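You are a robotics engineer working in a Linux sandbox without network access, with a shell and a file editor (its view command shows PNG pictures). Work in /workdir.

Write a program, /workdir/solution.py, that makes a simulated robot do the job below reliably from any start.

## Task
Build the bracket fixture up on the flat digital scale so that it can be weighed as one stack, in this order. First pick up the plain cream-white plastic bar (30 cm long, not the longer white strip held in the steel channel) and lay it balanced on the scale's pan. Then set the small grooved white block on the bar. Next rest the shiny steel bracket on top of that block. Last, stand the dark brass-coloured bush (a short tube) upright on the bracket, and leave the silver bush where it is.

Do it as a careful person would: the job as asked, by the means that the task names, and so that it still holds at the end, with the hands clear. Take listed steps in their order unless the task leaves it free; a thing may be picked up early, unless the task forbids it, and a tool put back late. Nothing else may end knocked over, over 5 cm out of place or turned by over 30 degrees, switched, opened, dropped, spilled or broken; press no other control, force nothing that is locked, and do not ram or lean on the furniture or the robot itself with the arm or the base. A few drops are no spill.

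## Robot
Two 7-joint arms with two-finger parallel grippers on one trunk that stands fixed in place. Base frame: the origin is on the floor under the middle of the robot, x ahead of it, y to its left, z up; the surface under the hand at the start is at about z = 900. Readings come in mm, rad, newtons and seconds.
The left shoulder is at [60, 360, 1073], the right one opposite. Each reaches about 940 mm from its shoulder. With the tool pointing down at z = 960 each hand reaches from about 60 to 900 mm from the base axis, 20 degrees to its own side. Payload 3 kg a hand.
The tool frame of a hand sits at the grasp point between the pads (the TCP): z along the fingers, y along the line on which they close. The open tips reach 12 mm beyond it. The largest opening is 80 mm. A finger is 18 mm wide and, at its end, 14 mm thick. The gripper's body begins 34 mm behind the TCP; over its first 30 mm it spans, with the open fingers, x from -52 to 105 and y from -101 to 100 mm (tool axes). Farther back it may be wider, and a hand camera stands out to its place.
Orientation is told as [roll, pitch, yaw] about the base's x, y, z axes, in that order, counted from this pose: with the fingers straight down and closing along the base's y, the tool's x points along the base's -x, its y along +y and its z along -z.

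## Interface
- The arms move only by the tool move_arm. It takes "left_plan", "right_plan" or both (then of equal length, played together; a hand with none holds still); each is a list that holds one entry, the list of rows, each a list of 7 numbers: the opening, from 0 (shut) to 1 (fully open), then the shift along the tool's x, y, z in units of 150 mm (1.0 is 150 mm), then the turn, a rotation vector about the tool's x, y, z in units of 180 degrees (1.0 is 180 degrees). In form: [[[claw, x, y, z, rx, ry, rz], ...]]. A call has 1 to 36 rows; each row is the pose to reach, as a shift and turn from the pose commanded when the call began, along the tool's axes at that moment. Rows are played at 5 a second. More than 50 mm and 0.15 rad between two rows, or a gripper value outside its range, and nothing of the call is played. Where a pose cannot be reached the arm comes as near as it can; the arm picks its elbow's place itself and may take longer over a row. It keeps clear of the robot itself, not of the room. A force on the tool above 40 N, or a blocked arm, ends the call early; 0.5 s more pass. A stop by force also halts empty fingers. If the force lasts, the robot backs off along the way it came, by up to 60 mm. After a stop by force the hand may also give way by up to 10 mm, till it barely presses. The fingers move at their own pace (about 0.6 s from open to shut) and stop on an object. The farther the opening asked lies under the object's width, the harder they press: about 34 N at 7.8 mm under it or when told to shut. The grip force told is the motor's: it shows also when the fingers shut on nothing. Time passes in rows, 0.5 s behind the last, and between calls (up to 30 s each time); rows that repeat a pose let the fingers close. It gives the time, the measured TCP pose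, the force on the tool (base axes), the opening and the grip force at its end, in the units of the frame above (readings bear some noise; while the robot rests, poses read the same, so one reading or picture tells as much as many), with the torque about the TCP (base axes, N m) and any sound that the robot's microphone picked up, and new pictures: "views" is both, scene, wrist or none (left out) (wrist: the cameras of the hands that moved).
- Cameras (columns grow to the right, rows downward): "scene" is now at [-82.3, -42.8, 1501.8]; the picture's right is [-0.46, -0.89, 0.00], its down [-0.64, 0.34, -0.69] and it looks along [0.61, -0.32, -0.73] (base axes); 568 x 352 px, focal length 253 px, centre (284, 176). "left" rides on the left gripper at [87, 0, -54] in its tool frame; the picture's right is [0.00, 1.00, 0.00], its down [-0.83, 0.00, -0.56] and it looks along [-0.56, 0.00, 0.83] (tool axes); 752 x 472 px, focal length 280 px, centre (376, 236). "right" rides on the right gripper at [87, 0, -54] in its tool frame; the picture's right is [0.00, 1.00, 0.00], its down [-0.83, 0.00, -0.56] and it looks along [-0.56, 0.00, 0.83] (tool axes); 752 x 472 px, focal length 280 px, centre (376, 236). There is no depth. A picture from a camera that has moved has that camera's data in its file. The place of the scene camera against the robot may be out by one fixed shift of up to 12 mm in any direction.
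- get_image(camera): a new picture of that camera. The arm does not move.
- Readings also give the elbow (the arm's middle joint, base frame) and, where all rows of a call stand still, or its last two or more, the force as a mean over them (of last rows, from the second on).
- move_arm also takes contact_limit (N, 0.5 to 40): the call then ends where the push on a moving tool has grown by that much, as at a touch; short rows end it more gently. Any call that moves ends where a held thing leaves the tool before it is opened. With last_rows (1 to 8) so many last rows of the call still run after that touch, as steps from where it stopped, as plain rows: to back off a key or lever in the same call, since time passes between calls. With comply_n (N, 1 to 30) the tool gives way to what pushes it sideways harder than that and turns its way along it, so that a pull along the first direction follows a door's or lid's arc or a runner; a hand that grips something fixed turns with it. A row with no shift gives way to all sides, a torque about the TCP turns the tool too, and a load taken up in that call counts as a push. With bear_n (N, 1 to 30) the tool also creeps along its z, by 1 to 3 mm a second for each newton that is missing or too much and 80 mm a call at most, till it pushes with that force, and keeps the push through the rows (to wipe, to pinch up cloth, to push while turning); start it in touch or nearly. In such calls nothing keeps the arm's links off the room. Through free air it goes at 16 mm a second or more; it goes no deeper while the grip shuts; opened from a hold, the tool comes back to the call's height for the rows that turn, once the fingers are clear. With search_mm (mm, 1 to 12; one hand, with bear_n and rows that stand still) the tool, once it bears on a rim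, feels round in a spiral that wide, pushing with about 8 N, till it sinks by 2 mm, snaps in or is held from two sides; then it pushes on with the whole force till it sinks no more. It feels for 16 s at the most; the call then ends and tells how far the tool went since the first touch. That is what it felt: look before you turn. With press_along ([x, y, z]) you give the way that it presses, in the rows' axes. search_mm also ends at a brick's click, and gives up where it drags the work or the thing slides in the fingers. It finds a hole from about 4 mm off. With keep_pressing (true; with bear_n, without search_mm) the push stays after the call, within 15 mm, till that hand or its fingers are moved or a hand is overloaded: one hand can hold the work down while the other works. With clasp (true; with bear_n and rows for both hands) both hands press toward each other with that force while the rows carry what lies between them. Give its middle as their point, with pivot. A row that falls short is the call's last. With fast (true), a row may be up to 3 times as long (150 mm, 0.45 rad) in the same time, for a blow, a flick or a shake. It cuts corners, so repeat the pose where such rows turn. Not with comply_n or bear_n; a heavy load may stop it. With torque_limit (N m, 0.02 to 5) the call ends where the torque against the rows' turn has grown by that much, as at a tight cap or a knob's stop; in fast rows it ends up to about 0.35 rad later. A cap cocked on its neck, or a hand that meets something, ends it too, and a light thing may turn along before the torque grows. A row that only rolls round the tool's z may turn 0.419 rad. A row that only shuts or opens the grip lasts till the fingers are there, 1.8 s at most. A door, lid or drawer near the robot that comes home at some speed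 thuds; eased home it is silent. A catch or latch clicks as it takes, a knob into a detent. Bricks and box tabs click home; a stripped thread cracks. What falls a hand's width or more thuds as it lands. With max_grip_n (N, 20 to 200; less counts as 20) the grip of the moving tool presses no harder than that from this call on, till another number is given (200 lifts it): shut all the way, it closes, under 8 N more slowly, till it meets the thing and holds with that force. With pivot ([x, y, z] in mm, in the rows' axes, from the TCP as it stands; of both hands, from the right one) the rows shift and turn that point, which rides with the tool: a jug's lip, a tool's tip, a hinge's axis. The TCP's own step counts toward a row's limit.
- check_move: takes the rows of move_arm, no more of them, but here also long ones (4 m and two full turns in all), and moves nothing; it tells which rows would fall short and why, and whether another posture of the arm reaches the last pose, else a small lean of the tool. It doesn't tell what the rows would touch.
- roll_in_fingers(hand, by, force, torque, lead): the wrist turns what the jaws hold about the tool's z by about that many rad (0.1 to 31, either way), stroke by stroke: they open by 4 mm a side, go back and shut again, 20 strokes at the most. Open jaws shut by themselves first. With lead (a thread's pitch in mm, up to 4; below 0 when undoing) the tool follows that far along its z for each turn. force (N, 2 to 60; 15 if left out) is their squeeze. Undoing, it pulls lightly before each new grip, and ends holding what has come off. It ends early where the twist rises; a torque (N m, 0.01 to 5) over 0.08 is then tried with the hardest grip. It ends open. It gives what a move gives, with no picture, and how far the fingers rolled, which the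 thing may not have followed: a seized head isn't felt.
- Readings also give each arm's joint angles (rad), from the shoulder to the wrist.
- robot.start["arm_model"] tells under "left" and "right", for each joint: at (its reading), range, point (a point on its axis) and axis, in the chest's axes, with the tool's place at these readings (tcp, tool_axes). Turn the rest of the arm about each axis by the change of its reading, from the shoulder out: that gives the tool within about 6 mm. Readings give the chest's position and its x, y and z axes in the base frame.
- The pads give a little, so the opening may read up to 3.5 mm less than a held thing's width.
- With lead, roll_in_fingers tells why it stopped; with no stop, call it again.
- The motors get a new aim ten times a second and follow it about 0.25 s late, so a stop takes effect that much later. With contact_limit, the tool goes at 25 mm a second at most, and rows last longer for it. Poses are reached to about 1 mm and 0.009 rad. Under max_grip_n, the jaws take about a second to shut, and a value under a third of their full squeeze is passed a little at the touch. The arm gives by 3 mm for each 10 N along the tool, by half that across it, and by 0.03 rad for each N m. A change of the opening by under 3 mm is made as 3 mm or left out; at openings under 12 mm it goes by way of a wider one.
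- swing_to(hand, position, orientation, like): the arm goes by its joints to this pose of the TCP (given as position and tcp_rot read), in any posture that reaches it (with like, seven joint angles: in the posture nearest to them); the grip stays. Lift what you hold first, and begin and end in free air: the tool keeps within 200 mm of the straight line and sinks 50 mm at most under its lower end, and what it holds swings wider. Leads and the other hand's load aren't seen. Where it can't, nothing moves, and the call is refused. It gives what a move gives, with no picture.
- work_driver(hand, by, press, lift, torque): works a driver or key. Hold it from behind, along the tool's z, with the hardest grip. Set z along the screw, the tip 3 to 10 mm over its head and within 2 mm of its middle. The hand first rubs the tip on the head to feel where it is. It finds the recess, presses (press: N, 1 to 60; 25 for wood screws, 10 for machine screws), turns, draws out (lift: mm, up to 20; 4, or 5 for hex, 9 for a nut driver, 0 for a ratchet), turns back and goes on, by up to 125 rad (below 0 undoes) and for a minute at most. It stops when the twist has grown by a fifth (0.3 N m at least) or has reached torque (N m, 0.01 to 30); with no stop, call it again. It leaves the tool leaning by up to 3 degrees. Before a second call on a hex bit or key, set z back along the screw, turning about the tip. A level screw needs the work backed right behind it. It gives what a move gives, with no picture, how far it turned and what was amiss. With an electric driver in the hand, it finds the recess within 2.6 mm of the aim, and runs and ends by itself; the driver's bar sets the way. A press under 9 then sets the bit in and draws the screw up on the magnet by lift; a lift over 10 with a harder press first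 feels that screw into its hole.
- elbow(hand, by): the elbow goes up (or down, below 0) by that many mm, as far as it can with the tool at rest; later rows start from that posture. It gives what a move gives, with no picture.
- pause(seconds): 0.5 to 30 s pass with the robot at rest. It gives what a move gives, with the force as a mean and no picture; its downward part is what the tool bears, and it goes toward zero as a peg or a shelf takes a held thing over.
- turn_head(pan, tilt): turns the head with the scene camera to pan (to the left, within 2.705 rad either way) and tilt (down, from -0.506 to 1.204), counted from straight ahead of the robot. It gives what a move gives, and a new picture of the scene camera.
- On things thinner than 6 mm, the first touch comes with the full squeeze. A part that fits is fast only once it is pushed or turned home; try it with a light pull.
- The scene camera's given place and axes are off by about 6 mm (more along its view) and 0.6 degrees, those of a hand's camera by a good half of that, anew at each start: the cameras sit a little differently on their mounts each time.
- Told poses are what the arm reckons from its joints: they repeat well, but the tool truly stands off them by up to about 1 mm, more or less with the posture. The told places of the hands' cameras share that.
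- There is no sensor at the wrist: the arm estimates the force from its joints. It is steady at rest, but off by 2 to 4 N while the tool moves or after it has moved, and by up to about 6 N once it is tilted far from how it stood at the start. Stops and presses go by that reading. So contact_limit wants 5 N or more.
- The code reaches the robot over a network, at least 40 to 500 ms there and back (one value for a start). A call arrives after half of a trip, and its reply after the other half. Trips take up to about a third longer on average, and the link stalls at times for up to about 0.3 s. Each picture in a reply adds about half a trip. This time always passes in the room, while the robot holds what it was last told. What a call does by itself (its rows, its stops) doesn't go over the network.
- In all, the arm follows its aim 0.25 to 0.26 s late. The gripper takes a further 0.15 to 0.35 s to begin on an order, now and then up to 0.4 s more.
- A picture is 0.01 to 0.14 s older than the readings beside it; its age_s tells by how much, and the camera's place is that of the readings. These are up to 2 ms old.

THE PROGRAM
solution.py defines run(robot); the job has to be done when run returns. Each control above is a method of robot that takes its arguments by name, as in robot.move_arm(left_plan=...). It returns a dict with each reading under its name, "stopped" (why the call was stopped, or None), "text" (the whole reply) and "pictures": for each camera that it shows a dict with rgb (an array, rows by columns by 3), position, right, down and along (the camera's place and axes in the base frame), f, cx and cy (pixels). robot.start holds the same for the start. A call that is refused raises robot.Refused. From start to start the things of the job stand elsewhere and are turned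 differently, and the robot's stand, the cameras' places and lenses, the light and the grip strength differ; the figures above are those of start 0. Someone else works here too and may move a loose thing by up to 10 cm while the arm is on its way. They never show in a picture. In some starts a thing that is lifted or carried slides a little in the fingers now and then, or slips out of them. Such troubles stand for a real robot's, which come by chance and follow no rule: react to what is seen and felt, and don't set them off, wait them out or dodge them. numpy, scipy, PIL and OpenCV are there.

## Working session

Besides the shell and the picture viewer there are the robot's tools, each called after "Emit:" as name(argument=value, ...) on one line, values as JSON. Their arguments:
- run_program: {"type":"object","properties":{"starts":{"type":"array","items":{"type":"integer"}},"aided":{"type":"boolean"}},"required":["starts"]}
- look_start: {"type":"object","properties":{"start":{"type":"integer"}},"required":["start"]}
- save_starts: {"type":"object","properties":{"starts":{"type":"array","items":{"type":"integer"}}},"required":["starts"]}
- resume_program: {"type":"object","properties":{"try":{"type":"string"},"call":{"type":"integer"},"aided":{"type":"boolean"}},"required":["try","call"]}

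Start 0 reads:
time: 0.0
left_position: [471.4, 114.7, 1292.3]
left_tcp_rot: [0.0, 0.0, 0.0]
left_force: [0.0, 0.0, 0.0]
left_torque: [0.0, 0.0, 0.0]
left_grip_width: 80.0
left_finger_force: 0.0
left_joint angles: [0.372, -0.225, 0.141, 1.747, 0.031, 1.616, 0.51]
left_elbow: [64.1, 346.0, 1399.0]
right_position: [442.6, -376.1, 1233.7]
right_tcp_rot: [0.0, 0.0, 0.0]
right_force: [0.0, 0.0, 0.0]
right_torque: [0.0, 0.0, 0.0]
right_grip_width: 80.0
right_finger_force: 0.1
right_joint angles: [0.042, -0.548, -0.061, 2.189, -0.033, 1.499, -0.009]
right_elbow: [-34.0, -369.0, 1385.9]
chest position: [-0.0, -0.0, 1072.9]
chest axes: [[1.0, -0.0002, 0.0], [0.0002, 1.0, 0.0], [0.0, 0.0, 1.0]]
head pan, tilt: [-0.482, 0.813]
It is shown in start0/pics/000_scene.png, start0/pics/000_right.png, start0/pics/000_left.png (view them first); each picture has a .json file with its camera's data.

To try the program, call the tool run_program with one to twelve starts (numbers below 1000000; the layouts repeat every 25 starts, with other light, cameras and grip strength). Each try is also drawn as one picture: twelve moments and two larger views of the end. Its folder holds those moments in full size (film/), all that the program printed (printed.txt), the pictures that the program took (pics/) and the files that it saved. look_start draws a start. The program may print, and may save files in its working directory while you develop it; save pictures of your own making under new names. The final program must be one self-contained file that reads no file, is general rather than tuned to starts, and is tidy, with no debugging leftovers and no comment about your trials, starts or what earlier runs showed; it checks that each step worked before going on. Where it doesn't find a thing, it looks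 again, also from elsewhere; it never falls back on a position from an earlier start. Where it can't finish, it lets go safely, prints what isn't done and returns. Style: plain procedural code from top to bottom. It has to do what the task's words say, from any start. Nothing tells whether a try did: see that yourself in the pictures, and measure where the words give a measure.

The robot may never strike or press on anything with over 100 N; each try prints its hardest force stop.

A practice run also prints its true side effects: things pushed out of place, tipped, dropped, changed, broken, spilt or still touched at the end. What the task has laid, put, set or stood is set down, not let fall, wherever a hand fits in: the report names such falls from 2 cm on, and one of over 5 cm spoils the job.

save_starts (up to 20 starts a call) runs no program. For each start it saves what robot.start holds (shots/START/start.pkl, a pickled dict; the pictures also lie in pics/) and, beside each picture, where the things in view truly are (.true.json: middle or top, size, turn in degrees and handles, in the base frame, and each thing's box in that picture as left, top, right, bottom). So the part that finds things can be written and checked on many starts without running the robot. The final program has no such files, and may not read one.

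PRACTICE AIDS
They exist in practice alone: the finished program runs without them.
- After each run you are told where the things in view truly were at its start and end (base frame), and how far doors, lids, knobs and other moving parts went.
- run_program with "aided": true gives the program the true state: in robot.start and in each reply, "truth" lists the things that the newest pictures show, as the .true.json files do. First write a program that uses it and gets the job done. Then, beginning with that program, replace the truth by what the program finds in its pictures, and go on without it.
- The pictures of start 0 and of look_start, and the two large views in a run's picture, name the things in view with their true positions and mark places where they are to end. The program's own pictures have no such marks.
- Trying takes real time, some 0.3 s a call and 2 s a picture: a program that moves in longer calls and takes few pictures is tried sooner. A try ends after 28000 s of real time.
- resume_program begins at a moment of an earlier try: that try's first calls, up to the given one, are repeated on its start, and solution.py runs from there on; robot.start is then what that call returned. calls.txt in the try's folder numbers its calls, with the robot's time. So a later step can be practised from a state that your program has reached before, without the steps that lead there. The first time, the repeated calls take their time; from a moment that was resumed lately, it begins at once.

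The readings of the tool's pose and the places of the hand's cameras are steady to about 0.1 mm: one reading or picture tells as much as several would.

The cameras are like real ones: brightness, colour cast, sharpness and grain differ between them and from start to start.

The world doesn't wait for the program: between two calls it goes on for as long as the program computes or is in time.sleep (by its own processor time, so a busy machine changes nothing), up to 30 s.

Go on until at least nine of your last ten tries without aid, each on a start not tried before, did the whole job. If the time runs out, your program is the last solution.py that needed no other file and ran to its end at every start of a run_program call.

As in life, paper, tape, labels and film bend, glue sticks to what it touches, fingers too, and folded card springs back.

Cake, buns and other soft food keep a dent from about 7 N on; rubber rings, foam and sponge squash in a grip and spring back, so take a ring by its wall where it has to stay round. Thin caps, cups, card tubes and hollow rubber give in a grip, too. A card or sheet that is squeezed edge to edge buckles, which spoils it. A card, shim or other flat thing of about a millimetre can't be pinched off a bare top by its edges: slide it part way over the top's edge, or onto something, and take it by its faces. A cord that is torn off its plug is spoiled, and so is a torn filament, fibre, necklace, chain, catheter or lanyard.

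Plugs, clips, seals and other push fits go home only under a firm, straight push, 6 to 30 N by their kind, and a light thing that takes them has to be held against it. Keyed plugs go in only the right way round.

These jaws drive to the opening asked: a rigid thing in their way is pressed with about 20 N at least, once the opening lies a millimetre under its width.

```bash
cd /workdir && ls -laR . | head -50 && cat start0/pics/*.json; nproc; python3 -c "import cv2, scipy, numpy; print(cv2.__version__, scipy.__version__, numpy.__version__)"
```

```text
.:
total 16
drwxr-xr-x  4 agent agent 4096 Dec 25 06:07 .
drwxr-xr-x 22 root  root  4096 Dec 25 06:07 ..
drwxr-xr-x  2 agent agent 4096 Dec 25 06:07 pics
drwxr-xr-x  3 agent agent 4096 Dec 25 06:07 start0

./pics:
total 8
drwxr-xr-x 2 agent agent 4096 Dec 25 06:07 .
drwxr-xr-x 4 agent agent 4096 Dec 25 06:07 ..

./start0:
total 12
drwxr-xr-x 3 agent agent 4096 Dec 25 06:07 .
drwxr-xr-x 4 agent agent 4096 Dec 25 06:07 ..
drwxr-xr-x 2 agent agent 4096 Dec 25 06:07 pics

./start0/pics:
total 1224
drwxr-xr-x 2 agent agent   4096 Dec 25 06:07 .
drwxr-xr-x 3 agent agent   4096 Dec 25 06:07 ..
-rw-r--r-- 1 agent agent    193 Jan  1  1970 000_left.json
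-rw-r--r-- 1 agent agent 446209 Jan  1  1970 000_left.png
-rw-r--r-- 1 agent agent    194 Jan  1  1970 000_right.json
-rw-r--r-- 1 agent agent 451506 Jan  1  1970 000_right.png
-rw-r--r-- 1 agent agent    196 Jan  1  1970 000_scene.json
-rw-r--r-- 1 agent agent 330252 Jan  1  1970 000_scene.png
{"position": [385.6, 114.6, 1344.9], "right": [-0.0011, 1.0, 0.0012], "down": [0.8265, 0.0003, 0.5628], "along": [0.5628, 0.0016, -0.8265], "f": 280.5, "cx": 376.0, "cy": 236.0, "age_s": 0.033}{"position": [356.6, -377.2, 1286.5], "right": [-0.0008, 1.0, 0.0009], "down": [0.8265, 0.0001, 0.5629], "along": [0.5629, 0.0012, -0.8265], "f": 280.5, "cx": 376.0, "cy": 236.0, "age_s": 0.044}{"position": [-82.3, -42.8, 1501.8], "right": [-0.4641, -0.8858, 0.0], "down": [-0.6437, 0.3373, -0.6869], "along": [0.6085, -0.3188, -0.7267], "f": 252.8, "cx": 284.0, "cy": 176.0, "age_s": 0.02}2
4.12.0 1.16.1 2.3.5
```

View /workdir/start0/pics/000_scene.png

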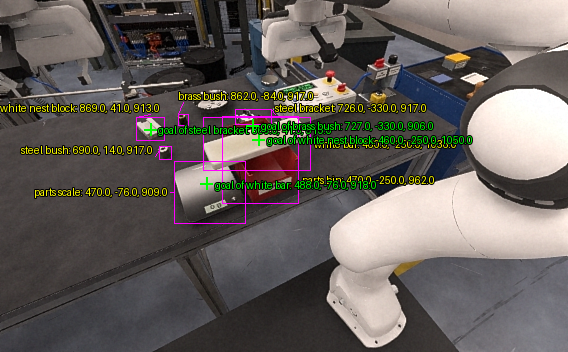

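View /workdir/start0/pics/000_right.png

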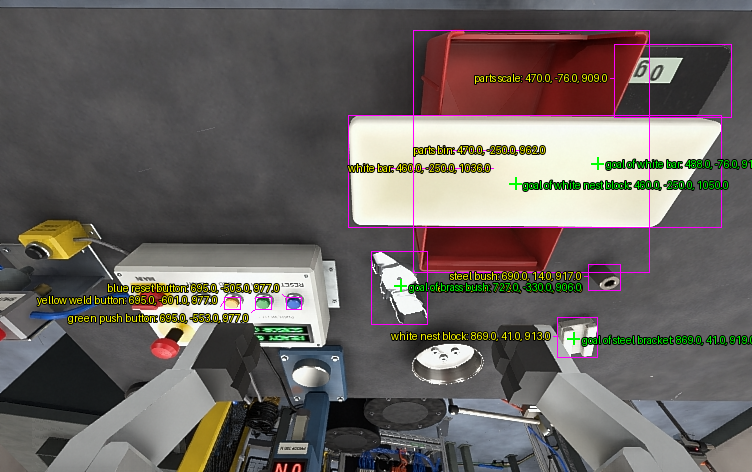

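View /workdir/start0/pics/000_left.png

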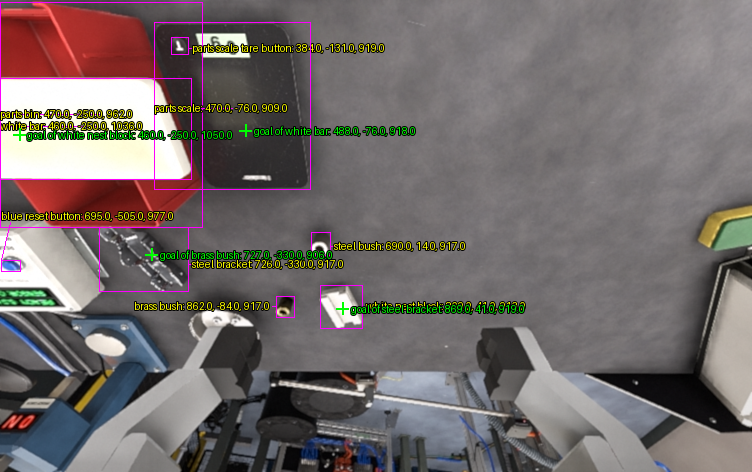

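Emit:
save_starts(starts=[0,1,2,3,4,5,6,7,8,9,10,11])

```text
shots/0: start.pkl, pics/000_scene.true.json, pics/000_right.true.json, pics/000_left.true.json
shots/1: start.pkl, pics/000_scene.true.json, pics/000_right.true.json, pics/000_left.true.json
shots/2: start.pkl, pics/000_scene.true.json, pics/000_right.true.json, pics/000_left.true.json
shots/3: start.pkl, pics/000_scene.true.json, pics/000_right.true.json, pics/000_left.true.json
shots/4: start.pkl, pics/000_scene.true.json, pics/000_right.true.json, pics/000_left.true.json
shots/5: start.pkl, pics/000_scene.true.json, pics/000_right.true.json, pics/000_left.true.json
shots/6: start.pkl, pics/000_scene.true.json, pics/000_right.true.json, pics/000_left.true.json
shots/7: start.pkl, pics/000_scene.true.json, pics/000_right.true.json, pics/000_left.true.json
shots/8: start.pkl, pics/000_scene.true.json, pics/000_right.true.json, pics/000_left.true.json
shots/9: start.pkl, pics/000_scene.true.json, pics/000_right.true.json, pics/000_left.true.json
shots/10: start.pkl, pics/000_scene.true.json, pics/000_right.true.json, pics/000_left.true.json
shots/11: start.pkl, pics/000_scene.true.json, pics/000_right.true.json, pics/000_left.true.json
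```

```bash
cd /workdir && ls shots/0/pics; cat shots/0/pics/*.true.json; python3 -c "
import pickle
d=pickle.load(open('shots/0/start.pkl','rb'))
for k,v in d.items():
    if k=='pictures':
        for c,p in v.items(): print(c,{a:(b if a!='rgb' else b.shape) for a,b in p.items()})
    else: print(k,':',v)
"
```

```text
000_left.json
000_left.png
000_left.true.json
000_right.json
000_right.png
000_right.true.json
000_scene.json
000_scene.png
000_scene.true.json
{"time_s": 0.0, "things": [{"name": "white bar", "centre": [460.0, -250.0, 1036.0], "size": [300.0, 22.0, 99.0], "yaw": -90.0, "tilt": 90, "foot_top_z": [1025.0, 1047.0], "box": [0, 78, 191, 179]}, {"name": "parts scale pan", "top": [488.0, -76.0, 918.0], "size": [146.0, 140.0], "yaw": -90.0}, {"name": "white nest block", "centre": [869.0, 41.0, 913.0], "size": [100.0, 60.0, 26.0], "yaw": -163.0, "tilt": 0, "foot_top_z": [900.0, 926.0], "box": [320, 285, 362, 328]}, {"name": "steel bracket", "centre": [726.0, -330.0, 917.0], "size": [165.0, 66.0, 34.0], "yaw": -160.0, "tilt": 0, "foot_top_z": [900.0, 934.0], "box": [99, 227, 188, 291]}, {"name": "brass bush", "centre": [862.0, -84.0, 917.0], "size": [30.0, 29.0, 35.0], "yaw": -173.0, "tilt": 0, "foot_top_z": [900.0, 935.0], "box": [276, 296, 294, 317]}, {"name": "parts bin", "centre": [470.0, -250.0, 962.0], "size": [150.0, 235.0, 125.0], "yaw": -90.0, "tilt": 0, "foot_top_z": [900.0, 1025.0], "handles": [[355.0, -250.0, 965.0]], "box": [0, 2, 202, 227]}, {"name": "blue reset button", "centre": [695.0, -505.0, 977.0], "handles": [[695.0, -505.0, 984.0]], "moves": "slides", "axis": [0.0, 0.0, -1.0], "now": -0.0, "shut_open": [0.0, 4.0], "box": [1, 260, 20, 271]}, {"name": "green push button", "centre": [695.0, -553.0, 977.0], "handles": [[695.0, -553.0, 984.0]],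 "moves": "slides", "axis": [0.0, 0.0, -1.0], "now": -0.0, "shut_open": [0.0, 4.0]}, {"name": "parts scale tare button", "centre": [384.0, -131.0, 919.0], "handles": [[384.0, -131.0, 921.0]], "moves": "slides", "axis": [0.0, 0.0, -1.0], "now": -0.0, "shut_open": [0.0, 2.0], "box": [171, 37, 188, 54]}, {"name": "yellow weld button", "centre": [695.0, -601.0, 977.0], "handles": [[695.0, -601.0, 984.0]], "moves": "slides", "axis": [0.0, 0.0, -1.0], "now": -0.0, "shut_open": [0.0, 4.0]}, {"name": "parts scale", "centre": [470.0, -76.0, 909.0], "size": [170.0, 220.0, 18.0], "yaw": -90.0, "tilt": 0, "foot_top_z": [900.0, 918.0], "box": [154, 22, 310, 189]}, {"name": "steel bush", "centre": [690.0, 14.0, 917.0], "size": [30.0, 29.0, 35.0], "yaw": -90.0, "tilt": 0, "foot_top_z": [900.0, 935.0], "box": [311, 232, 330, 255]}]}{"time_s": 0.0, "things": [{"name": "white bar", "centre": [460.0, -250.0, 1036.0], "size": [300.0, 22.0, 99.0], "yaw": -90.0, "tilt": 90, "foot_top_z": [1025.0, 1047.0], "box": [348, 115, 721, 227]}, {"name": "parts scale pan", "top": [488.0, -76.0, 918.0], "size": [146.0, 140.0], "yaw": -90.0}, {"name": "white nest block", "centre": [869.0, 41.0, 913.0], "size": [100.0, 60.0, 26.0], "yaw": -163.0, "tilt": 0, "foot_top_z": [900.0, 926.0], "box": [557, 317, 597, 357]}, {"name": "steel bracket", "centre": [726.0, -330.0, 917.0], "size": [165.0, 66.0, 34.0], "yaw": -160.0, "tilt": 0, "foot_top_z": [900.0, 934.0], "box": [371, 251, 427, 324]}, {"name": "brass bush", "centre": [862.0, -84.0, 917.0], "size": [30.0, 29.0, 35.0], "yaw": -173.0, "tilt": 0, "foot_top_z": [900.0, 935.0]}, {"name": "parts bin", "centre": [470.0, -250.0, 962.0], "size": [150.0, 235.0, 125.0], "yaw": -90.0, "tilt": 0, "foot_top_z": [900.0, 1025.0], "handles": [[355.0, -250.0, 965.0]], "box":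 [413, 30, 649, 272]}, {"name": "blue reset button", "centre": [695.0, -505.0, 977.0], "handles": [[695.0, -505.0, 984.0]], "moves": "slides", "axis": [0.0, 0.0, -1.0], "now": -0.0, "shut_open": [0.0, 4.0], "box": [286, 297, 301, 309]}, {"name": "green push button", "centre": [695.0, -553.0, 977.0], "handles": [[695.0, -553.0, 984.0]], "moves": "slides", "axis": [0.0, 0.0, -1.0], "now": -0.0, "shut_open": [0.0, 4.0], "box": [255, 297, 271, 309]}, {"name": "parts scale tare button", "centre": [384.0, -131.0, 919.0], "handles": [[384.0, -131.0, 921.0]], "moves": "slides", "axis": [0.0, 0.0, -1.0], "now": -0.0, "shut_open": [0.0, 2.0]}, {"name": "yellow weld button", "centre": [695.0, -601.0, 977.0], "handles": [[695.0, -601.0, 984.0]], "moves": "slides", "axis": [0.0, 0.0, -1.0], "now": -0.0, "shut_open": [0.0, 4.0], "box": [224, 297, 240, 309]}, {"name": "parts scale", "centre": [470.0, -76.0, 909.0], "size": [170.0, 220.0, 18.0], "yaw": -90.0, "tilt": 0, "foot_top_z": [900.0, 918.0], "box": [614, 44, 731, 117]}, {"name": "steel bush", "centre": [690.0, 14.0, 917.0], "size": [30.0, 29.0, 35.0], "yaw": -90.0, "tilt": 0, "foot_top_z": [900.0, 935.0], "box": [588, 264, 620, 290]}]}{"time_s": 0.0, "things": [{"name": "white bar", "centre": [460.0, -250.0, 1036.0], "size": [300.0, 22.0, 99.0], "yaw": -90.0, "tilt": 90, "foot_top_z": [1025.0, 1047.0], "box": [203, 117, 310, 170]}, {"name": "parts scale pan", "top": [488.0, -76.0, 918.0], "size": [146.0, 140.0], "yaw": -90.0}, {"name": "white nest block", "centre": [869.0, 41.0, 913.0], "size": [100.0, 60.0, 26.0], "yaw": -163.0, "tilt": 0, "foot_top_z": [900.0, 926.0], "box": [136, 117, 164, 140]}, {"name": "steel bracket", "centre": [726.0, -330.0, 917.0], "size": [165.0, 66.0, 34.0], "yaw": -160.0, "tilt": 0, "foot_top_z": [900.0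, 934.0], "box": [235, 109, 271, 124]}, {"name": "brass bush", "centre": [862.0, -84.0, 917.0], "size": [30.0, 29.0, 35.0], "yaw": -173.0, "tilt": 0, "foot_top_z": [900.0, 935.0], "box": [178, 114, 188, 125]}, {"name": "parts bin", "centre": [470.0, -250.0, 962.0], "size": [150.0, 235.0, 125.0], "yaw": -90.0, "tilt": 0, "foot_top_z": [900.0, 1025.0], "handles": [[355.0, -250.0, 965.0]], "box": [222, 116, 298, 203]}, {"name": "blue reset button", "centre": [695.0, -505.0, 977.0], "handles": [[695.0, -505.0, 984.0]], "moves": "slides", "axis": [0.0, 0.0, -1.0], "now": -0.0, "shut_open": [0.0, 4.0]}, {"name": "green push button", "centre": [695.0, -553.0, 977.0], "handles": [[695.0, -553.0, 984.0]], "moves": "slides", "axis": [0.0, 0.0, -1.0], "now": -0.0, "shut_open": [0.0, 4.0]}, {"name": "parts scale tare button", "centre": [384.0, -131.0, 919.0], "handles": [[384.0, -131.0, 921.0]], "moves": "slides", "axis": [0.0, 0.0, -1.0], "now": -0.0, "shut_open": [0.0, 2.0]}, {"name": "yellow weld button", "centre": [695.0, -601.0, 977.0], "handles": [[695.0, -601.0, 984.0]], "moves": "slides", "axis": [0.0, 0.0, -1.0], "now": -0.0, "shut_open": [0.0, 4.0]}, {"name": "parts scale", "centre": [470.0, -76.0, 909.0], "size": [170.0, 220.0, 18.0], "yaw": -90.0, "tilt": 0, "foot_top_z": [900.0, 918.0], "box": [174, 161, 245, 223]}, {"name": "steel bush", "centre": [690.0, 14.0, 917.0], "size": [30.0, 29.0, 35.0], "yaw": -90.0, "tilt": 0, "foot_top_z": [900.0, 935.0], "box": [159, 146, 171, 159]}]}stopped : None
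text : time: 0.0
left_position: [471.4, 114.7, 1292.3]
left_tcp_rot: [0.0, 0.0, 0.0]
left_force: [0.0, 0.0, 0.0]
left_torque: [0.0, 0.0, 0.0]
left_grip_width: 80.0
left_finger_force: 0.0
left_joint angles: [0.372, -0.225, 0.141, 1.747, 0.031, 1.616, 0.51]
left_elbow: [64.1, 346.0, 1399.0]
right_position: [442.6, -376.1, 1233.7]
right_tcp_rot: [0.0, 0.0, 0.0]
right_force: [0.0, 0.0, 0.0]
right_torque: [0.0, 0.0, 0.0]
right_grip_width: 80.0
right_finger_force: 0.1
right_joint angles: [0.042, -0.548, -0.061, 2.189, -0.033, 1.499, -0.009]
right_elbow: [-34.0, -369.0, 1385.9]
chest position: [-0.0, -0.0, 1072.9]
chest axes: [[1.0, -0.0002, 0.0], [0.0002, 1.0, 0.0], [0.0, 0.0, 1.0]]
head pan, tilt: [-0.482, 0.813]
time : 0.0
left_position : [471.4, 114.7, 1292.3]
left_tcp_rot : [0.0, 0.0, 0.0]
left_force : [0.0, 0.0, 0.0]
left_torque : [0.0, 0.0, 0.0]
left_grip_width : 80.0
left_finger_force : 0.0
left_joint angles : [0.372, -0.225, 0.141, 1.747, 0.031, 1.616, 0.51]
left_elbow : [64.1, 346.0, 1399.0]
right_position : [442.6, -376.1, 1233.7]
right_tcp_rot : [0.0, 0.0, 0.0]
right_force : [0.0, 0.0, 0.0]
right_torque : [0.0, 0.0, 0.0]
right_grip_width : 80.0
right_finger_force : 0.1
right_joint angles : [0.042, -0.548, -0.061, 2.189, -0.033, 1.499, -0.009]
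right_elbow : [-34.0, -369.0, 1385.9]
chest position : [-0.0, -0.0, 1072.9]
chest axes : [[1.0, -0.0002, 0.0], [0.0002, 1.0, 0.0], [0.0, 0.0, 1.0]]
head pan, tilt : [-0.482, 0.813]
scene {'position': array([ -82.3,  -42.8, 1501.8]), 'right': array([-0.4641, -0.8858,  0.    ]), 'down': array([-0.6437,  0.3373, -0.6869]), 'along': array([ 0.6085, -0.3188, -0.7267]), 'f': 252.8, 'cx': 284.0, 'cy': 176.0, 'age_s': 0.02, 'rgb': (352, 568, 3)}
right {'position': array([ 356.6, -377.2, 1286.5]), 'right': array([-8.e-04,  1.e+00,  9.e-04]), 'down': array([8.265e-01, 1.000e-04, 5.629e-01]), 'along': array([ 0.5629,  0.0012, -0.8265]), 'f': 280.5, 'cx': 376.0, 'cy': 236.0, 'age_s': 0.044, 'rgb': (472, 752, 3)}
left {'position': array([ 385.6,  114.6, 1344.9]), 'right': array([-0.0011,  1.    ,  0.0012]), 'down': array([8.265e-01, 3.000e-04, 5.628e-01]), 'along': array([ 0.5628,  0.0016, -0.8265]), 'f': 280.5, 'cx': 376.0, 'cy': 236.0, 'age_s': 0.033, 'rgb': (472, 752, 3)}
arm_model : {'left': {'at': [0.37176, -0.2248, 0.14102, 1.74795, 0.03124, 1.61617, 0.51051], 'range': [[-2.86234, 2.86234], [-1.72788, 1.72788], [-2.86234, 2.86234], [0.10472, 3.03687], [-2.86234, 2.86234], [-0.57596, 3.12414], [-3.64774, 2.07694]], 'point': [[60.0, 360.0, 0.0], [60.0, 360.0, 0.0], [-5.6, 385.6, 308.0], [64.3, 345.9, 326.3], [394.5, 158.0, 426.1], [394.5, 158.0, 426.1], [471.3, 115.0, 319.1]], 'axis': [[0.0, 0.0, -1.0], [0.3632, 0.9317, 0.0], [0.2077, -0.081, -0.9748], [0.4872, 0.8727, 0.0313], [-0.8715, 0.4882, -0.0455], [0.4887, 0.8724, 0.0001], [-0.0002, 0.0, 1.0]], 'slides': [False, False, False, False, False, False, False], 'tcp': [471.3, 115.0, 219.1], 'tool_axes': [[-1.0, 0.0001, -0.0002], [0.0001, 1.0, 0.0], [0.0002, 0.0, -1.0]]}, 'right': {'at': [0.04119, -0.54838, -0.06161, 2.18934, -0.03246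, 1.49994, -0.00908], 'range': [[-2.86234, 2.86234], [-1.72788, 1.72788], [-2.86234, 2.86234], [0.10472, 3.03687], [-2.86234, 2.86234], [-0.57596, 3.12414], [-3.64774, 2.07694]], 'point': [[60.0, -360.0, 0.0], [60.0, -360.0, 0.0], [-104.6, -366.8, 269.7], [-34.2, -369.0, 312.6], [354.7, -375.2, 367.6], [354.7, -375.2, 367.6], [442.6, -376.0, 260.6]], 'axis': [[0.0, 0.0, 1.0], [-0.0412, 0.9992, 0.0], [-0.5209, -0.0215, 0.8534], [0.0114, 0.9994, 0.0321], [0.9974, -0.0091, -0.071], [0.0091, 1.0, -0.0003], [-0.0002, -0.0003, -1.0]], 'slides': [False, False, False, False, False, False, False], 'tcp': [442.6, -376.0, 160.6], 'tool_axes': [[-1.0, 0.0001, 0.0002], [0.0001, 1.0, -0.0003], [-0.0002, -0.0003, -1.0]]}}
```

```bash
cd /workdir && cat > show.py <<'E'
import json,sys,glob,pickle
for s in sys.argv[1:]:
    th={}
    for f in glob.glob(f'shots/{s}/pics/*.true.json'):
        for t in json.load(open(f))['things']:
            th.setdefault(t['name'],t)
    d=pickle.load(open(f'shots/{s}/start.pkl','rb'))
    print('--',s,d['left_position'],d['right_position'],d['head pan, tilt'],d['chest position'],d['left_tcp_rot'],d['right_tcp_rot'], [ (c,p['f']) for c,p in d['pictures'].items()])
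    for n in sorted(th):
        t=th[n]
        if 'button' in n and 'tare' not in n and 'green' not in n: continue
        print('   ',n,t.get('centre',t.get('top')),t.get('size'),t.get('yaw'),t.get('tilt'),t.get('foot_top_z'))
E
python3 show.py 0 1 2 3 4 5 6 7 8 9 10 11
python3 -c "
from PIL import Image
for k in range(2):
  W=Image.new('RGB',(568*3,352*2))
  for i in range(6):
    W.paste(Image.open(f'shots/{k*6+i}/pics/000_scene.png'),((i%3)*568,(i//3)*352))
  W.save(f'/tmp/m{k}.png')
"
```

```text
-- 0 [471.4, 114.7, 1292.3] [442.6, -376.1, 1233.7] [-0.482, 0.813] [-0.0, -0.0, 1072.9] [0.0, 0.0, 0.0] [0.0, 0.0, 0.0] [('scene', 252.8), ('right', 280.5), ('left', 280.5)]
    brass bush [862.0, -84.0, 917.0] [30.0, 29.0, 35.0] -173.0 0 [900.0, 935.0]
    green push button [695.0, -553.0, 977.0] None None None None
    parts bin [470.0, -250.0, 962.0] [150.0, 235.0, 125.0] -90.0 0 [900.0, 1025.0]
    parts scale [470.0, -76.0, 909.0] [170.0, 220.0, 18.0] -90.0 0 [900.0, 918.0]
    parts scale pan [488.0, -76.0, 918.0] [146.0, 140.0] -90.0 None None
    parts scale tare button [384.0, -131.0, 919.0] None None None None
    steel bracket [726.0, -330.0, 917.0] [165.0, 66.0, 34.0] -160.0 0 [900.0, 934.0]
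    steel bush [690.0, 14.0, 917.0] [30.0, 29.0, 35.0] -90.0 0 [900.0, 935.0]
    white bar [460.0, -250.0, 1036.0] [300.0, 22.0, 99.0] -90.0 90 [1025.0, 1047.0]
    white nest block [869.0, 41.0, 913.0] [100.0, 60.0, 26.0] -163.0 0 [900.0, 926.0]
-- 1 [576.3, 178.8, 1228.3] [562.7, -332.3, 1207.2] [-0.08, 0.688] [-0.1, -0.1, 1072.9] [0.0, 0.0, 0.0] [0.0, 0.0, 0.0] [('scene', 276.3), ('right', 280.5), ('left', 280.5)]
    brass bush [638.0, 105.0, 917.0] [30.0, 29.0, 35.0] -57.0 0 [900.0, 935.0]
    green push button [695.0, -603.0, 977.0] None None None None
    parts bin [470.0, -300.0, 962.0] [150.0, 235.0, 125.0] -90.0 0 [900.0, 1025.0]
    parts scale [470.0, -49.0, 909.0] [170.0, 220.0, 18.0] -90.0 0 [900.0, 918.0]
    parts scale pan [488.0, -49.0, 918.0] [146.0, 140.0] -90.0 None None
    parts scale tare button [384.0, -104.0, 919.0] None None None None
    steel bracket [673.0, -328.0, 917.0] [165.0, 66.0, 34.0] 68.0 0 [900.0, 934.0]
    steel bush [690.0, 41.0, 917.0] [30.0, 29.0, 35.0] -90.0 0 [900.0, 935.0]
    white bar [460.0, -300.0, 1036.0] [300.0, 22.0, 99.0] -90.0 90 [1025.0, 1047.0]
    white nest block [691.0, 423.0, 913.0] [100.0, 60.0, 26.0] -131.0 0 [900.0, 926.0]
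-- 2 [491.7, 222.0, 1229.2] [490.4, -234.5, 1231.2] [-0.126, 0.867] [0.0, 0.0, 1073.1] [0.0, 0.0, 0.0] [0.0, 0.0, 0.0] [('scene', 275.9), ('right', 280.5), ('left', 280.5)]
    brass bush [435.0, -5.0, 917.0] [30.0, 29.0, 35.0] 142.0 0 [900.0, 935.0]
    parts bin [420.0, -300.0, 962.0] [150.0, 235.0, 125.0] -90.0 0 [900.0, 1025.0]
    parts scale [420.0, 144.0, 909.0] [170.0, 220.0, 18.0] -90.0 0 [900.0, 918.0]
    parts scale pan [438.0, 144.0, 918.0] [146.0, 140.0] -90.0 None None
    parts scale tare button [334.0, 89.0, 919.0] None None None None
    steel bracket [591.0, -67.0, 917.0] [165.0, 66.0, 34.0] -28.0 0 [900.0, 934.0]
    steel bush [640.0, 234.0, 917.0] [30.0, 29.0, 35.0] -90.0 0 [900.0, 935.0]
    white bar [410.0, -300.0, 1036.0] [300.0, 22.0, 99.0] -90.0 90 [1025.0, 1047.0]
    white nest block [616.0, 393.0, 913.0] [100.0, 60.0, 26.0] -112.0 0 [900.0, 926.0]
-- 3 [490.3, 268.8, 1248.4] [519.3, -156.4, 1200.3] [-0.176, 0.983] [-0.2, 0.1, 1073.1] [0.0, 0.0, 0.0] [0.0, 0.0, 0.0] [('scene', 214.1), ('right', 280.5), ('left', 280.5)]
    brass bush [753.0, 455.0, 917.0] [30.0, 29.0, 35.0] 61.0 0 [900.0, 935.0]
    parts bin [470.0, -250.0, 962.0] [150.0, 235.0, 125.0] -90.0 0 [900.0, 1025.0]
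    parts scale [470.0, 221.0, 909.0] [170.0, 220.0, 18.0] -90.0 0 [900.0, 918.0]
    parts scale pan [488.0, 221.0, 918.0] [146.0, 140.0] -90.0 None None
    parts scale tare button [384.0, 166.0, 919.0] None None None None
    steel bracket [628.0, -59.0, 917.0] [165.0, 66.0, 34.0] 83.0 0 [900.0, 934.0]
    steel bush [690.0, 311.0, 917.0] [30.0, 29.0, 35.0] -90.0 0 [900.0, 935.0]
    white bar [460.0, -250.0, 1036.0] [300.0, 22.0, 99.0] -90.0 90 [1025.0, 1047.0]
    white nest block [776.0, 359.0, 913.0] [100.0, 60.0, 26.0] 87.0 0 [900.0, 926.0]
-- 4 [553.6, 224.9, 1223.1] [549.5, -162.8, 1225.7] [-0.281, 0.836] [0.0, -0.1, 1073.0] [0.0, -0.002, -0.002] [0.0, 0.0, 0.0] [('scene', 246.8), ('right', 280.5), ('left', 280.5)]
    brass bush [665.0, 13.0, 917.0] [30.0, 29.0, 35.0] -73.0 0 [900.0, 935.0]
    parts bin [470.0, -300.0, 962.0] [150.0, 235.0, 125.0] -90.0 0 [900.0, 1025.0]
    parts scale [470.0, 160.0, 909.0] [170.0, 220.0, 18.0] -90.0 0 [900.0, 918.0]
    parts scale pan [488.0, 160.0, 918.0] [146.0, 140.0] -90.0 None None
    steel bracket [782.0, -43.0, 917.0] [165.0, 66.0, 34.0] -5.0 0 [900.0, 934.0]
    steel bush [690.0, 250.0, 917.0] [30.0, 29.0, 35.0] -90.0 0 [900.0, 935.0]
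    white bar [460.0, -300.0, 1036.0] [300.0, 22.0, 99.0] -90.0 90 [1025.0, 1047.0]
    white nest block [851.0, 386.0, 913.0] [100.0, 60.0, 26.0] -101.0 0 [900.0, 926.0]
-- 5 [515.2, 215.5, 1277.9] [574.1, -258.0, 1298.8] [-0.112, 0.859] [-0.1, -0.0, 1073.1] [0.0, 0.0, 0.0] [-0.002, -0.002, 0.0] [('scene', 289.8), ('right', 280.5), ('left', 280.5)]
    brass bush [770.0, -87.0, 917.0] [30.0, 29.0, 35.0] -90.0 0 [900.0, 935.0]
    parts bin [420.0, -350.0, 962.0] [150.0, 235.0, 125.0] -90.0 0 [900.0, 1025.0]
    parts scale [420.0, 52.0, 909.0] [170.0, 220.0, 18.0] -90.0 0 [900.0, 918.0]
    parts scale pan [438.0, 52.0, 918.0] [146.0, 140.0] -90.0 None None
    steel bracket [646.0, -259.0, 917.0] [165.0, 66.0, 34.0] 76.0 0 [900.0, 934.0]
    steel bush [640.0, 142.0, 917.0] [30.0, 29.0, 35.0] -90.0 0 [900.0, 935.0]
    white bar [410.0, -350.0, 1036.0] [300.0, 22.0, 99.0] -90.0 90 [1025.0, 1047.0]
    white nest block [670.0, 478.0, 913.0] [100.0, 60.0, 26.0] -81.0 0 [900.0, 926.0]
-- 6 [617.8, 248.0, 1264.5] [567.8, -286.9, 1240.3] [-0.051, 0.597] [-0.1, 0.1, 1073.0] [0.0, 0.0, 0.0] [-0.002, 0.002, 0.0] [('scene', 278.9), ('right', 280.5), ('left', 280.5)]
    brass bush [537.0, 178.0, 917.0] [30.0, 29.0, 35.0] -42.0 0 [900.0, 935.0]
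    green push button [695.0, -603.0, 977.0] None None None None
    parts bin [470.0, -300.0, 962.0] [150.0, 235.0, 125.0] -90.0 0 [900.0, 1025.0]
    parts scale [470.0, -56.0, 909.0] [170.0, 220.0, 18.0] -90.0 0 [900.0, 918.0]
    parts scale pan [488.0, -56.0, 918.0] [146.0, 140.0] -90.0 None None
    parts scale tare button [384.0, -111.0, 919.0] None None None None
    steel bracket [753.0, -174.0, 917.0] [165.0, 66.0, 34.0] 135.0 0 [900.0, 934.0]
    steel bush [690.0, 34.0, 917.0] [30.0, 29.0, 35.0] -90.0 0 [900.0, 935.0]
    white bar [460.0, -300.0, 1036.0] [300.0, 22.0, 99.0] -90.0 90 [1025.0, 1047.0]
    white nest block [569.0, 279.0, 913.0] [100.0, 60.0, 26.0] 6.0 0 [900.0, 926.0]
-- 7 [519.2, 161.2, 1220.6] [570.5, -313.0, 1244.9] [-0.3, 0.586] [-0.1, -0.1, 1072.9] [0.0, 0.0, 0.003] [0.0, 0.0, 0.0] [('scene', 238.6), ('right', 280.5), ('left', 280.5)]
    brass bush [550.0, 193.0, 917.0] [30.0, 29.0, 35.0] 85.0 0 [900.0, 935.0]
    green push button [695.0, -553.0, 977.0] None None None None
    parts bin [470.0, -250.0, 962.0] [150.0, 235.0, 125.0] -90.0 0 [900.0, 1025.0]
    parts scale [470.0, -50.0, 909.0] [170.0, 220.0, 18.0] -90.0 0 [900.0, 918.0]
    parts scale pan [488.0, -50.0, 918.0] [146.0, 140.0] -90.0 None None
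    steel bracket [705.0, -268.0, 917.0] [165.0, 66.0, 34.0] 81.0 0 [900.0, 934.0]
    steel bush [690.0, 40.0, 917.0] [30.0, 29.0, 35.0] -90.0 0 [900.0, 935.0]
    white bar [460.0, -250.0, 1036.0] [300.0, 22.0, 99.0] -90.0 90 [1025.0, 1047.0]
    white nest block [779.0, 216.0, 913.0] [100.0, 60.0, 26.0] -37.0 0 [900.0, 926.0]
-- 8 [567.0, 356.1, 1225.5] [553.6, -80.1, 1241.2] [0.103, 0.731] [-0.1, 0.1, 1073.0] [0.0, 0.0, 0.0] [0.0, -0.002, 0.0] [('scene', 228.6), ('right', 280.5), ('left', 280.5)]
    brass bush [792.0, 261.0, 917.0] [30.0, 29.0, 35.0] -34.0 0 [900.0, 935.0]
    parts bin [470.0, -250.0, 962.0] [150.0, 235.0, 125.0] -90.0 0 [900.0, 1025.0]
    parts scale [470.0, 212.0, 909.0] [170.0, 220.0, 18.0] -90.0 0 [900.0, 918.0]
    parts scale pan [488.0, 212.0, 918.0] [146.0, 140.0] -90.0 None None
    steel bracket [843.0, 132.0, 917.0] [165.0, 66.0, 34.0] -148.0 0 [900.0, 934.0]
    steel bush [690.0, 302.0, 917.0] [30.0, 29.0, 35.0] -90.0 0 [900.0, 935.0]
    white bar [460.0, -250.0, 1036.0] [300.0, 22.0, 99.0] -90.0 90 [1025.0, 1047.0]
    white nest block [618.0, 476.0, 913.0] [100.0, 60.0, 26.0] -171.0 0 [900.0, 926.0]
-- 9 [501.6, 201.5, 1214.2] [586.5, -241.6, 1255.9] [-0.237, 0.723] [-0.1, -0.1, 1073.1] [0.0, 0.002, -0.002] [0.0, 0.0, 0.0] [('scene', 224.5), ('right', 280.5), ('left', 280.5)]
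    brass bush [661.0, -201.0, 917.0] [30.0, 29.0, 35.0] 24.0 0 [900.0, 935.0]
    nut [858.0, -305.0, 918.0] [19.0, 16.0, 8.0] -90.0 0 [914.0, 922.0]
    parts bin [420.0, -350.0, 962.0] [150.0, 235.0, 125.0] -90.0 0 [900.0, 1025.0]
    parts scale [499.0, -20.0, 909.0] [170.0, 220.0, 18.0] -90.0 0 [900.0, 918.0]
    parts scale pan [517.0, -20.0, 918.0] [146.0, 140.0] -90.0 None None
    parts scale tare button [413.0, -75.0, 919.0] None None None None
    steel bracket [906.0, -77.0, 917.0] [165.0, 66.0, 34.0] -121.0 0 [900.0, 934.0]
    steel bush [719.0, 70.0, 917.0] [30.0, 29.0, 35.0] -90.0 0 [900.0, 935.0]
    white bar [410.0, -350.0, 1036.0] [300.0, 22.0, 99.0] -90.0 90 [1025.0, 1047.0]
    white nest block [547.0, 333.0, 913.0] [100.0, 60.0, 26.0] -9.0 0 [900.0, 926.0]
-- 10 [535.5, 309.9, 1271.0] [580.8, -146.6, 1302.3] [-0.265, 0.958] [0.2, 0.1, 1073.0] [0.0, 0.0, 0.0] [0.0, 0.0, 0.0] [('scene', 222.6), ('right', 280.5), ('left', 280.5)]
    brass bush [625.0, 72.0, 917.0] [30.0, 29.0, 35.0] 99.0 0 [900.0, 935.0]
    parts bin [420.0, -250.0, 962.0] [150.0, 235.0, 125.0] -90.0 0 [900.0, 1025.0]
    parts scale [420.0, 197.0, 909.0] [170.0, 220.0, 18.0] -90.0 0 [900.0, 918.0]
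    parts scale pan [438.0, 197.0, 918.0] [146.0, 140.0] -90.0 None None
    steel bracket [759.0, 20.0, 917.0] [165.0, 66.0, 34.0] 105.0 0 [900.0, 934.0]
    steel bush [640.0, 287.0, 917.0] [30.0, 29.0, 35.0] -90.0 0 [900.0, 935.0]
    white bar [410.0, -250.0, 1036.0] [300.0, 22.0, 99.0] -90.0 90 [1025.0, 1047.0]
    white nest block [764.0, 240.0, 913.0] [100.0, 60.0, 26.0] -156.0 0 [900.0, 926.0]
-- 11 [592.4, 191.4, 1225.0] [520.9, -270.4, 1231.8] [-0.072, 0.836] [-0.1, 0.1, 1072.9] [0.0, 0.0, 0.0] [0.0, 0.0, 0.0] [('scene', 241.5), ('right', 280.5), ('left', 280.5)]
    brass bush [771.0, 39.0, 917.0] [30.0, 29.0, 35.0] 135.0 0 [900.0, 935.0]
    green push button [645.0, -603.0, 977.0] None None None None
    parts bin [420.0, -300.0, 962.0] [150.0, 235.0, 125.0] -90.0 0 [900.0, 1025.0]
    parts scale [420.0, -116.0, 909.0] [170.0, 220.0, 18.0] -90.0 0 [900.0, 918.0]
    parts scale pan [438.0, -116.0, 918.0] [146.0, 140.0] -90.0 None None
    steel bracket [670.0, -385.0, 917.0] [165.0, 66.0, 34.0] -46.0 0 [900.0, 934.0]
    steel bush [640.0, -26.0, 917.0] [30.0, 29.0, 35.0] -90.0 0 [900.0, 935.0]
    white bar [410.0, -300.0, 1036.0] [300.0, 22.0, 99.0] -90.0 90 [1025.0, 1047.0]
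    white nest block [699.0, 297.0, 913.0] [100.0, 60.0, 26.0] 89.0 0 [900.0, 926.0]
```

View /tmp/m0.png

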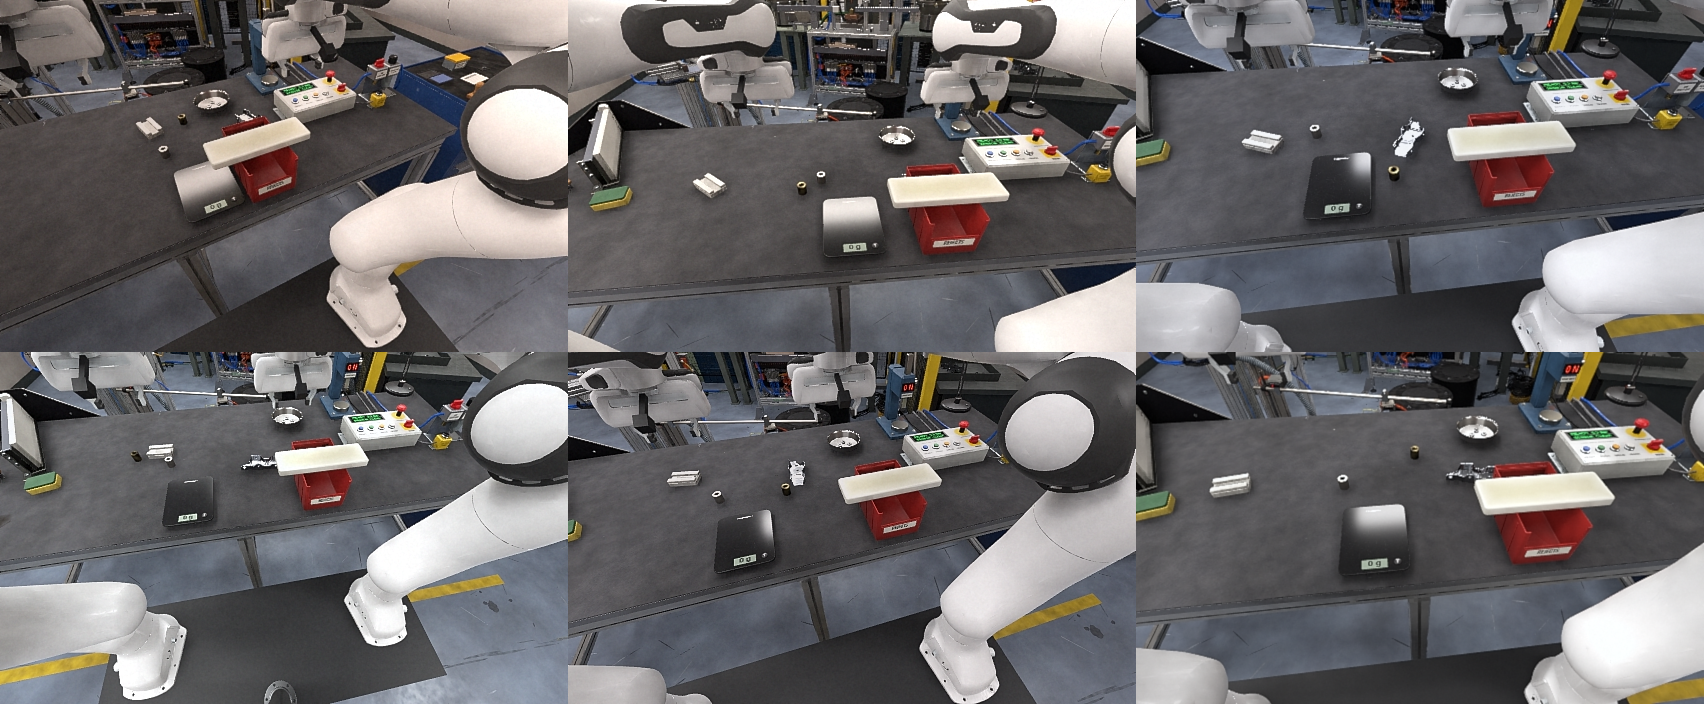

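View /tmp/m1.png

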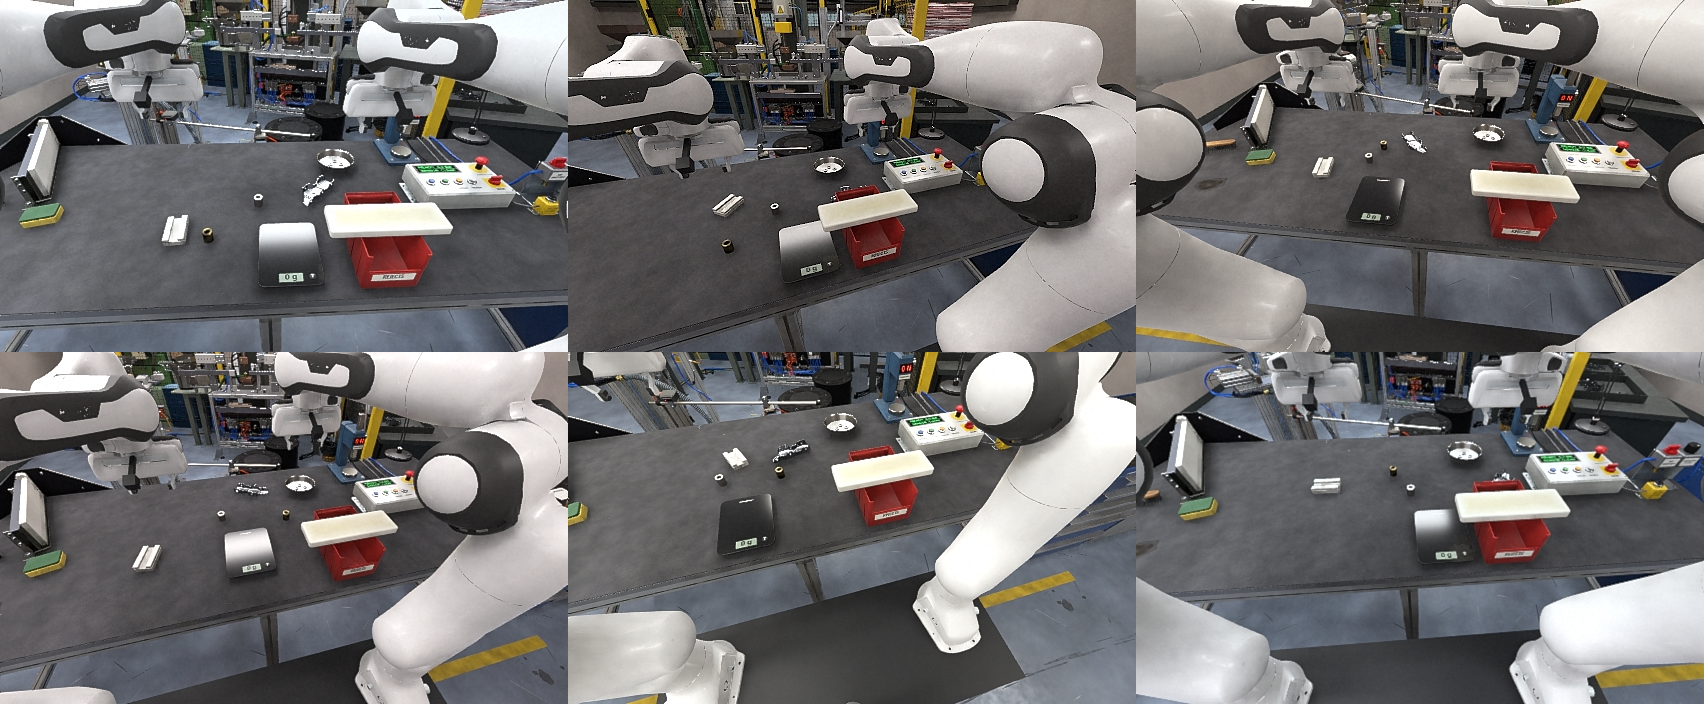

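Emit:
save_starts(starts=[12,13,14,15,16,17,18,19,20,21,22,23,24,25,26])

```text
shots/12: start.pkl, pics/000_scene.true.json, pics/000_right.true.json, pics/000_left.true.json
shots/13: start.pkl, pics/000_scene.true.json, pics/000_right.true.json, pics/000_left.true.json
shots/14: start.pkl, pics/000_scene.true.json, pics/000_right.true.json, pics/000_left.true.json
shots/15: start.pkl, pics/000_scene.true.json, pics/000_right.true.json, pics/000_left.true.json
shots/16: start.pkl, pics/000_scene.true.json, pics/000_right.true.json, pics/000_left.true.json
shots/17: start.pkl, pics/000_scene.true.json, pics/000_right.true.json, pics/000_left.true.json
shots/18: start.pkl, pics/000_scene.true.json, pics/000_right.true.json, pics/000_left.true.json
shots/19: start.pkl, pics/000_scene.true.json, pics/000_right.true.json, pics/000_left.true.json
shots/20: start.pkl, pics/000_scene.true.json, pics/000_right.true.json, pics/000_left.true.json
shots/21: start.pkl, pics/000_scene.true.json, pics/000_right.true.json, pics/000_left.true.json
shots/22: start.pkl, pics/000_scene.true.json, pics/000_right.true.json, pics/000_left.true.json
shots/23: start.pkl, pics/000_scene.true.json, pics/000_right.true.json, pics/000_left.true.json
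shots/24: start.pkl, pics/000_scene.true.json, pics/000_right.true.json, pics/000_left.true.json
shots/25: start.pkl, pics/000_scene.true.json, pics/000_right.true.json, pics/000_left.true.json
shots/26: start.pkl, pics/000_scene.true.json, pics/000_right.true.json, pics/000_left.true.json
```

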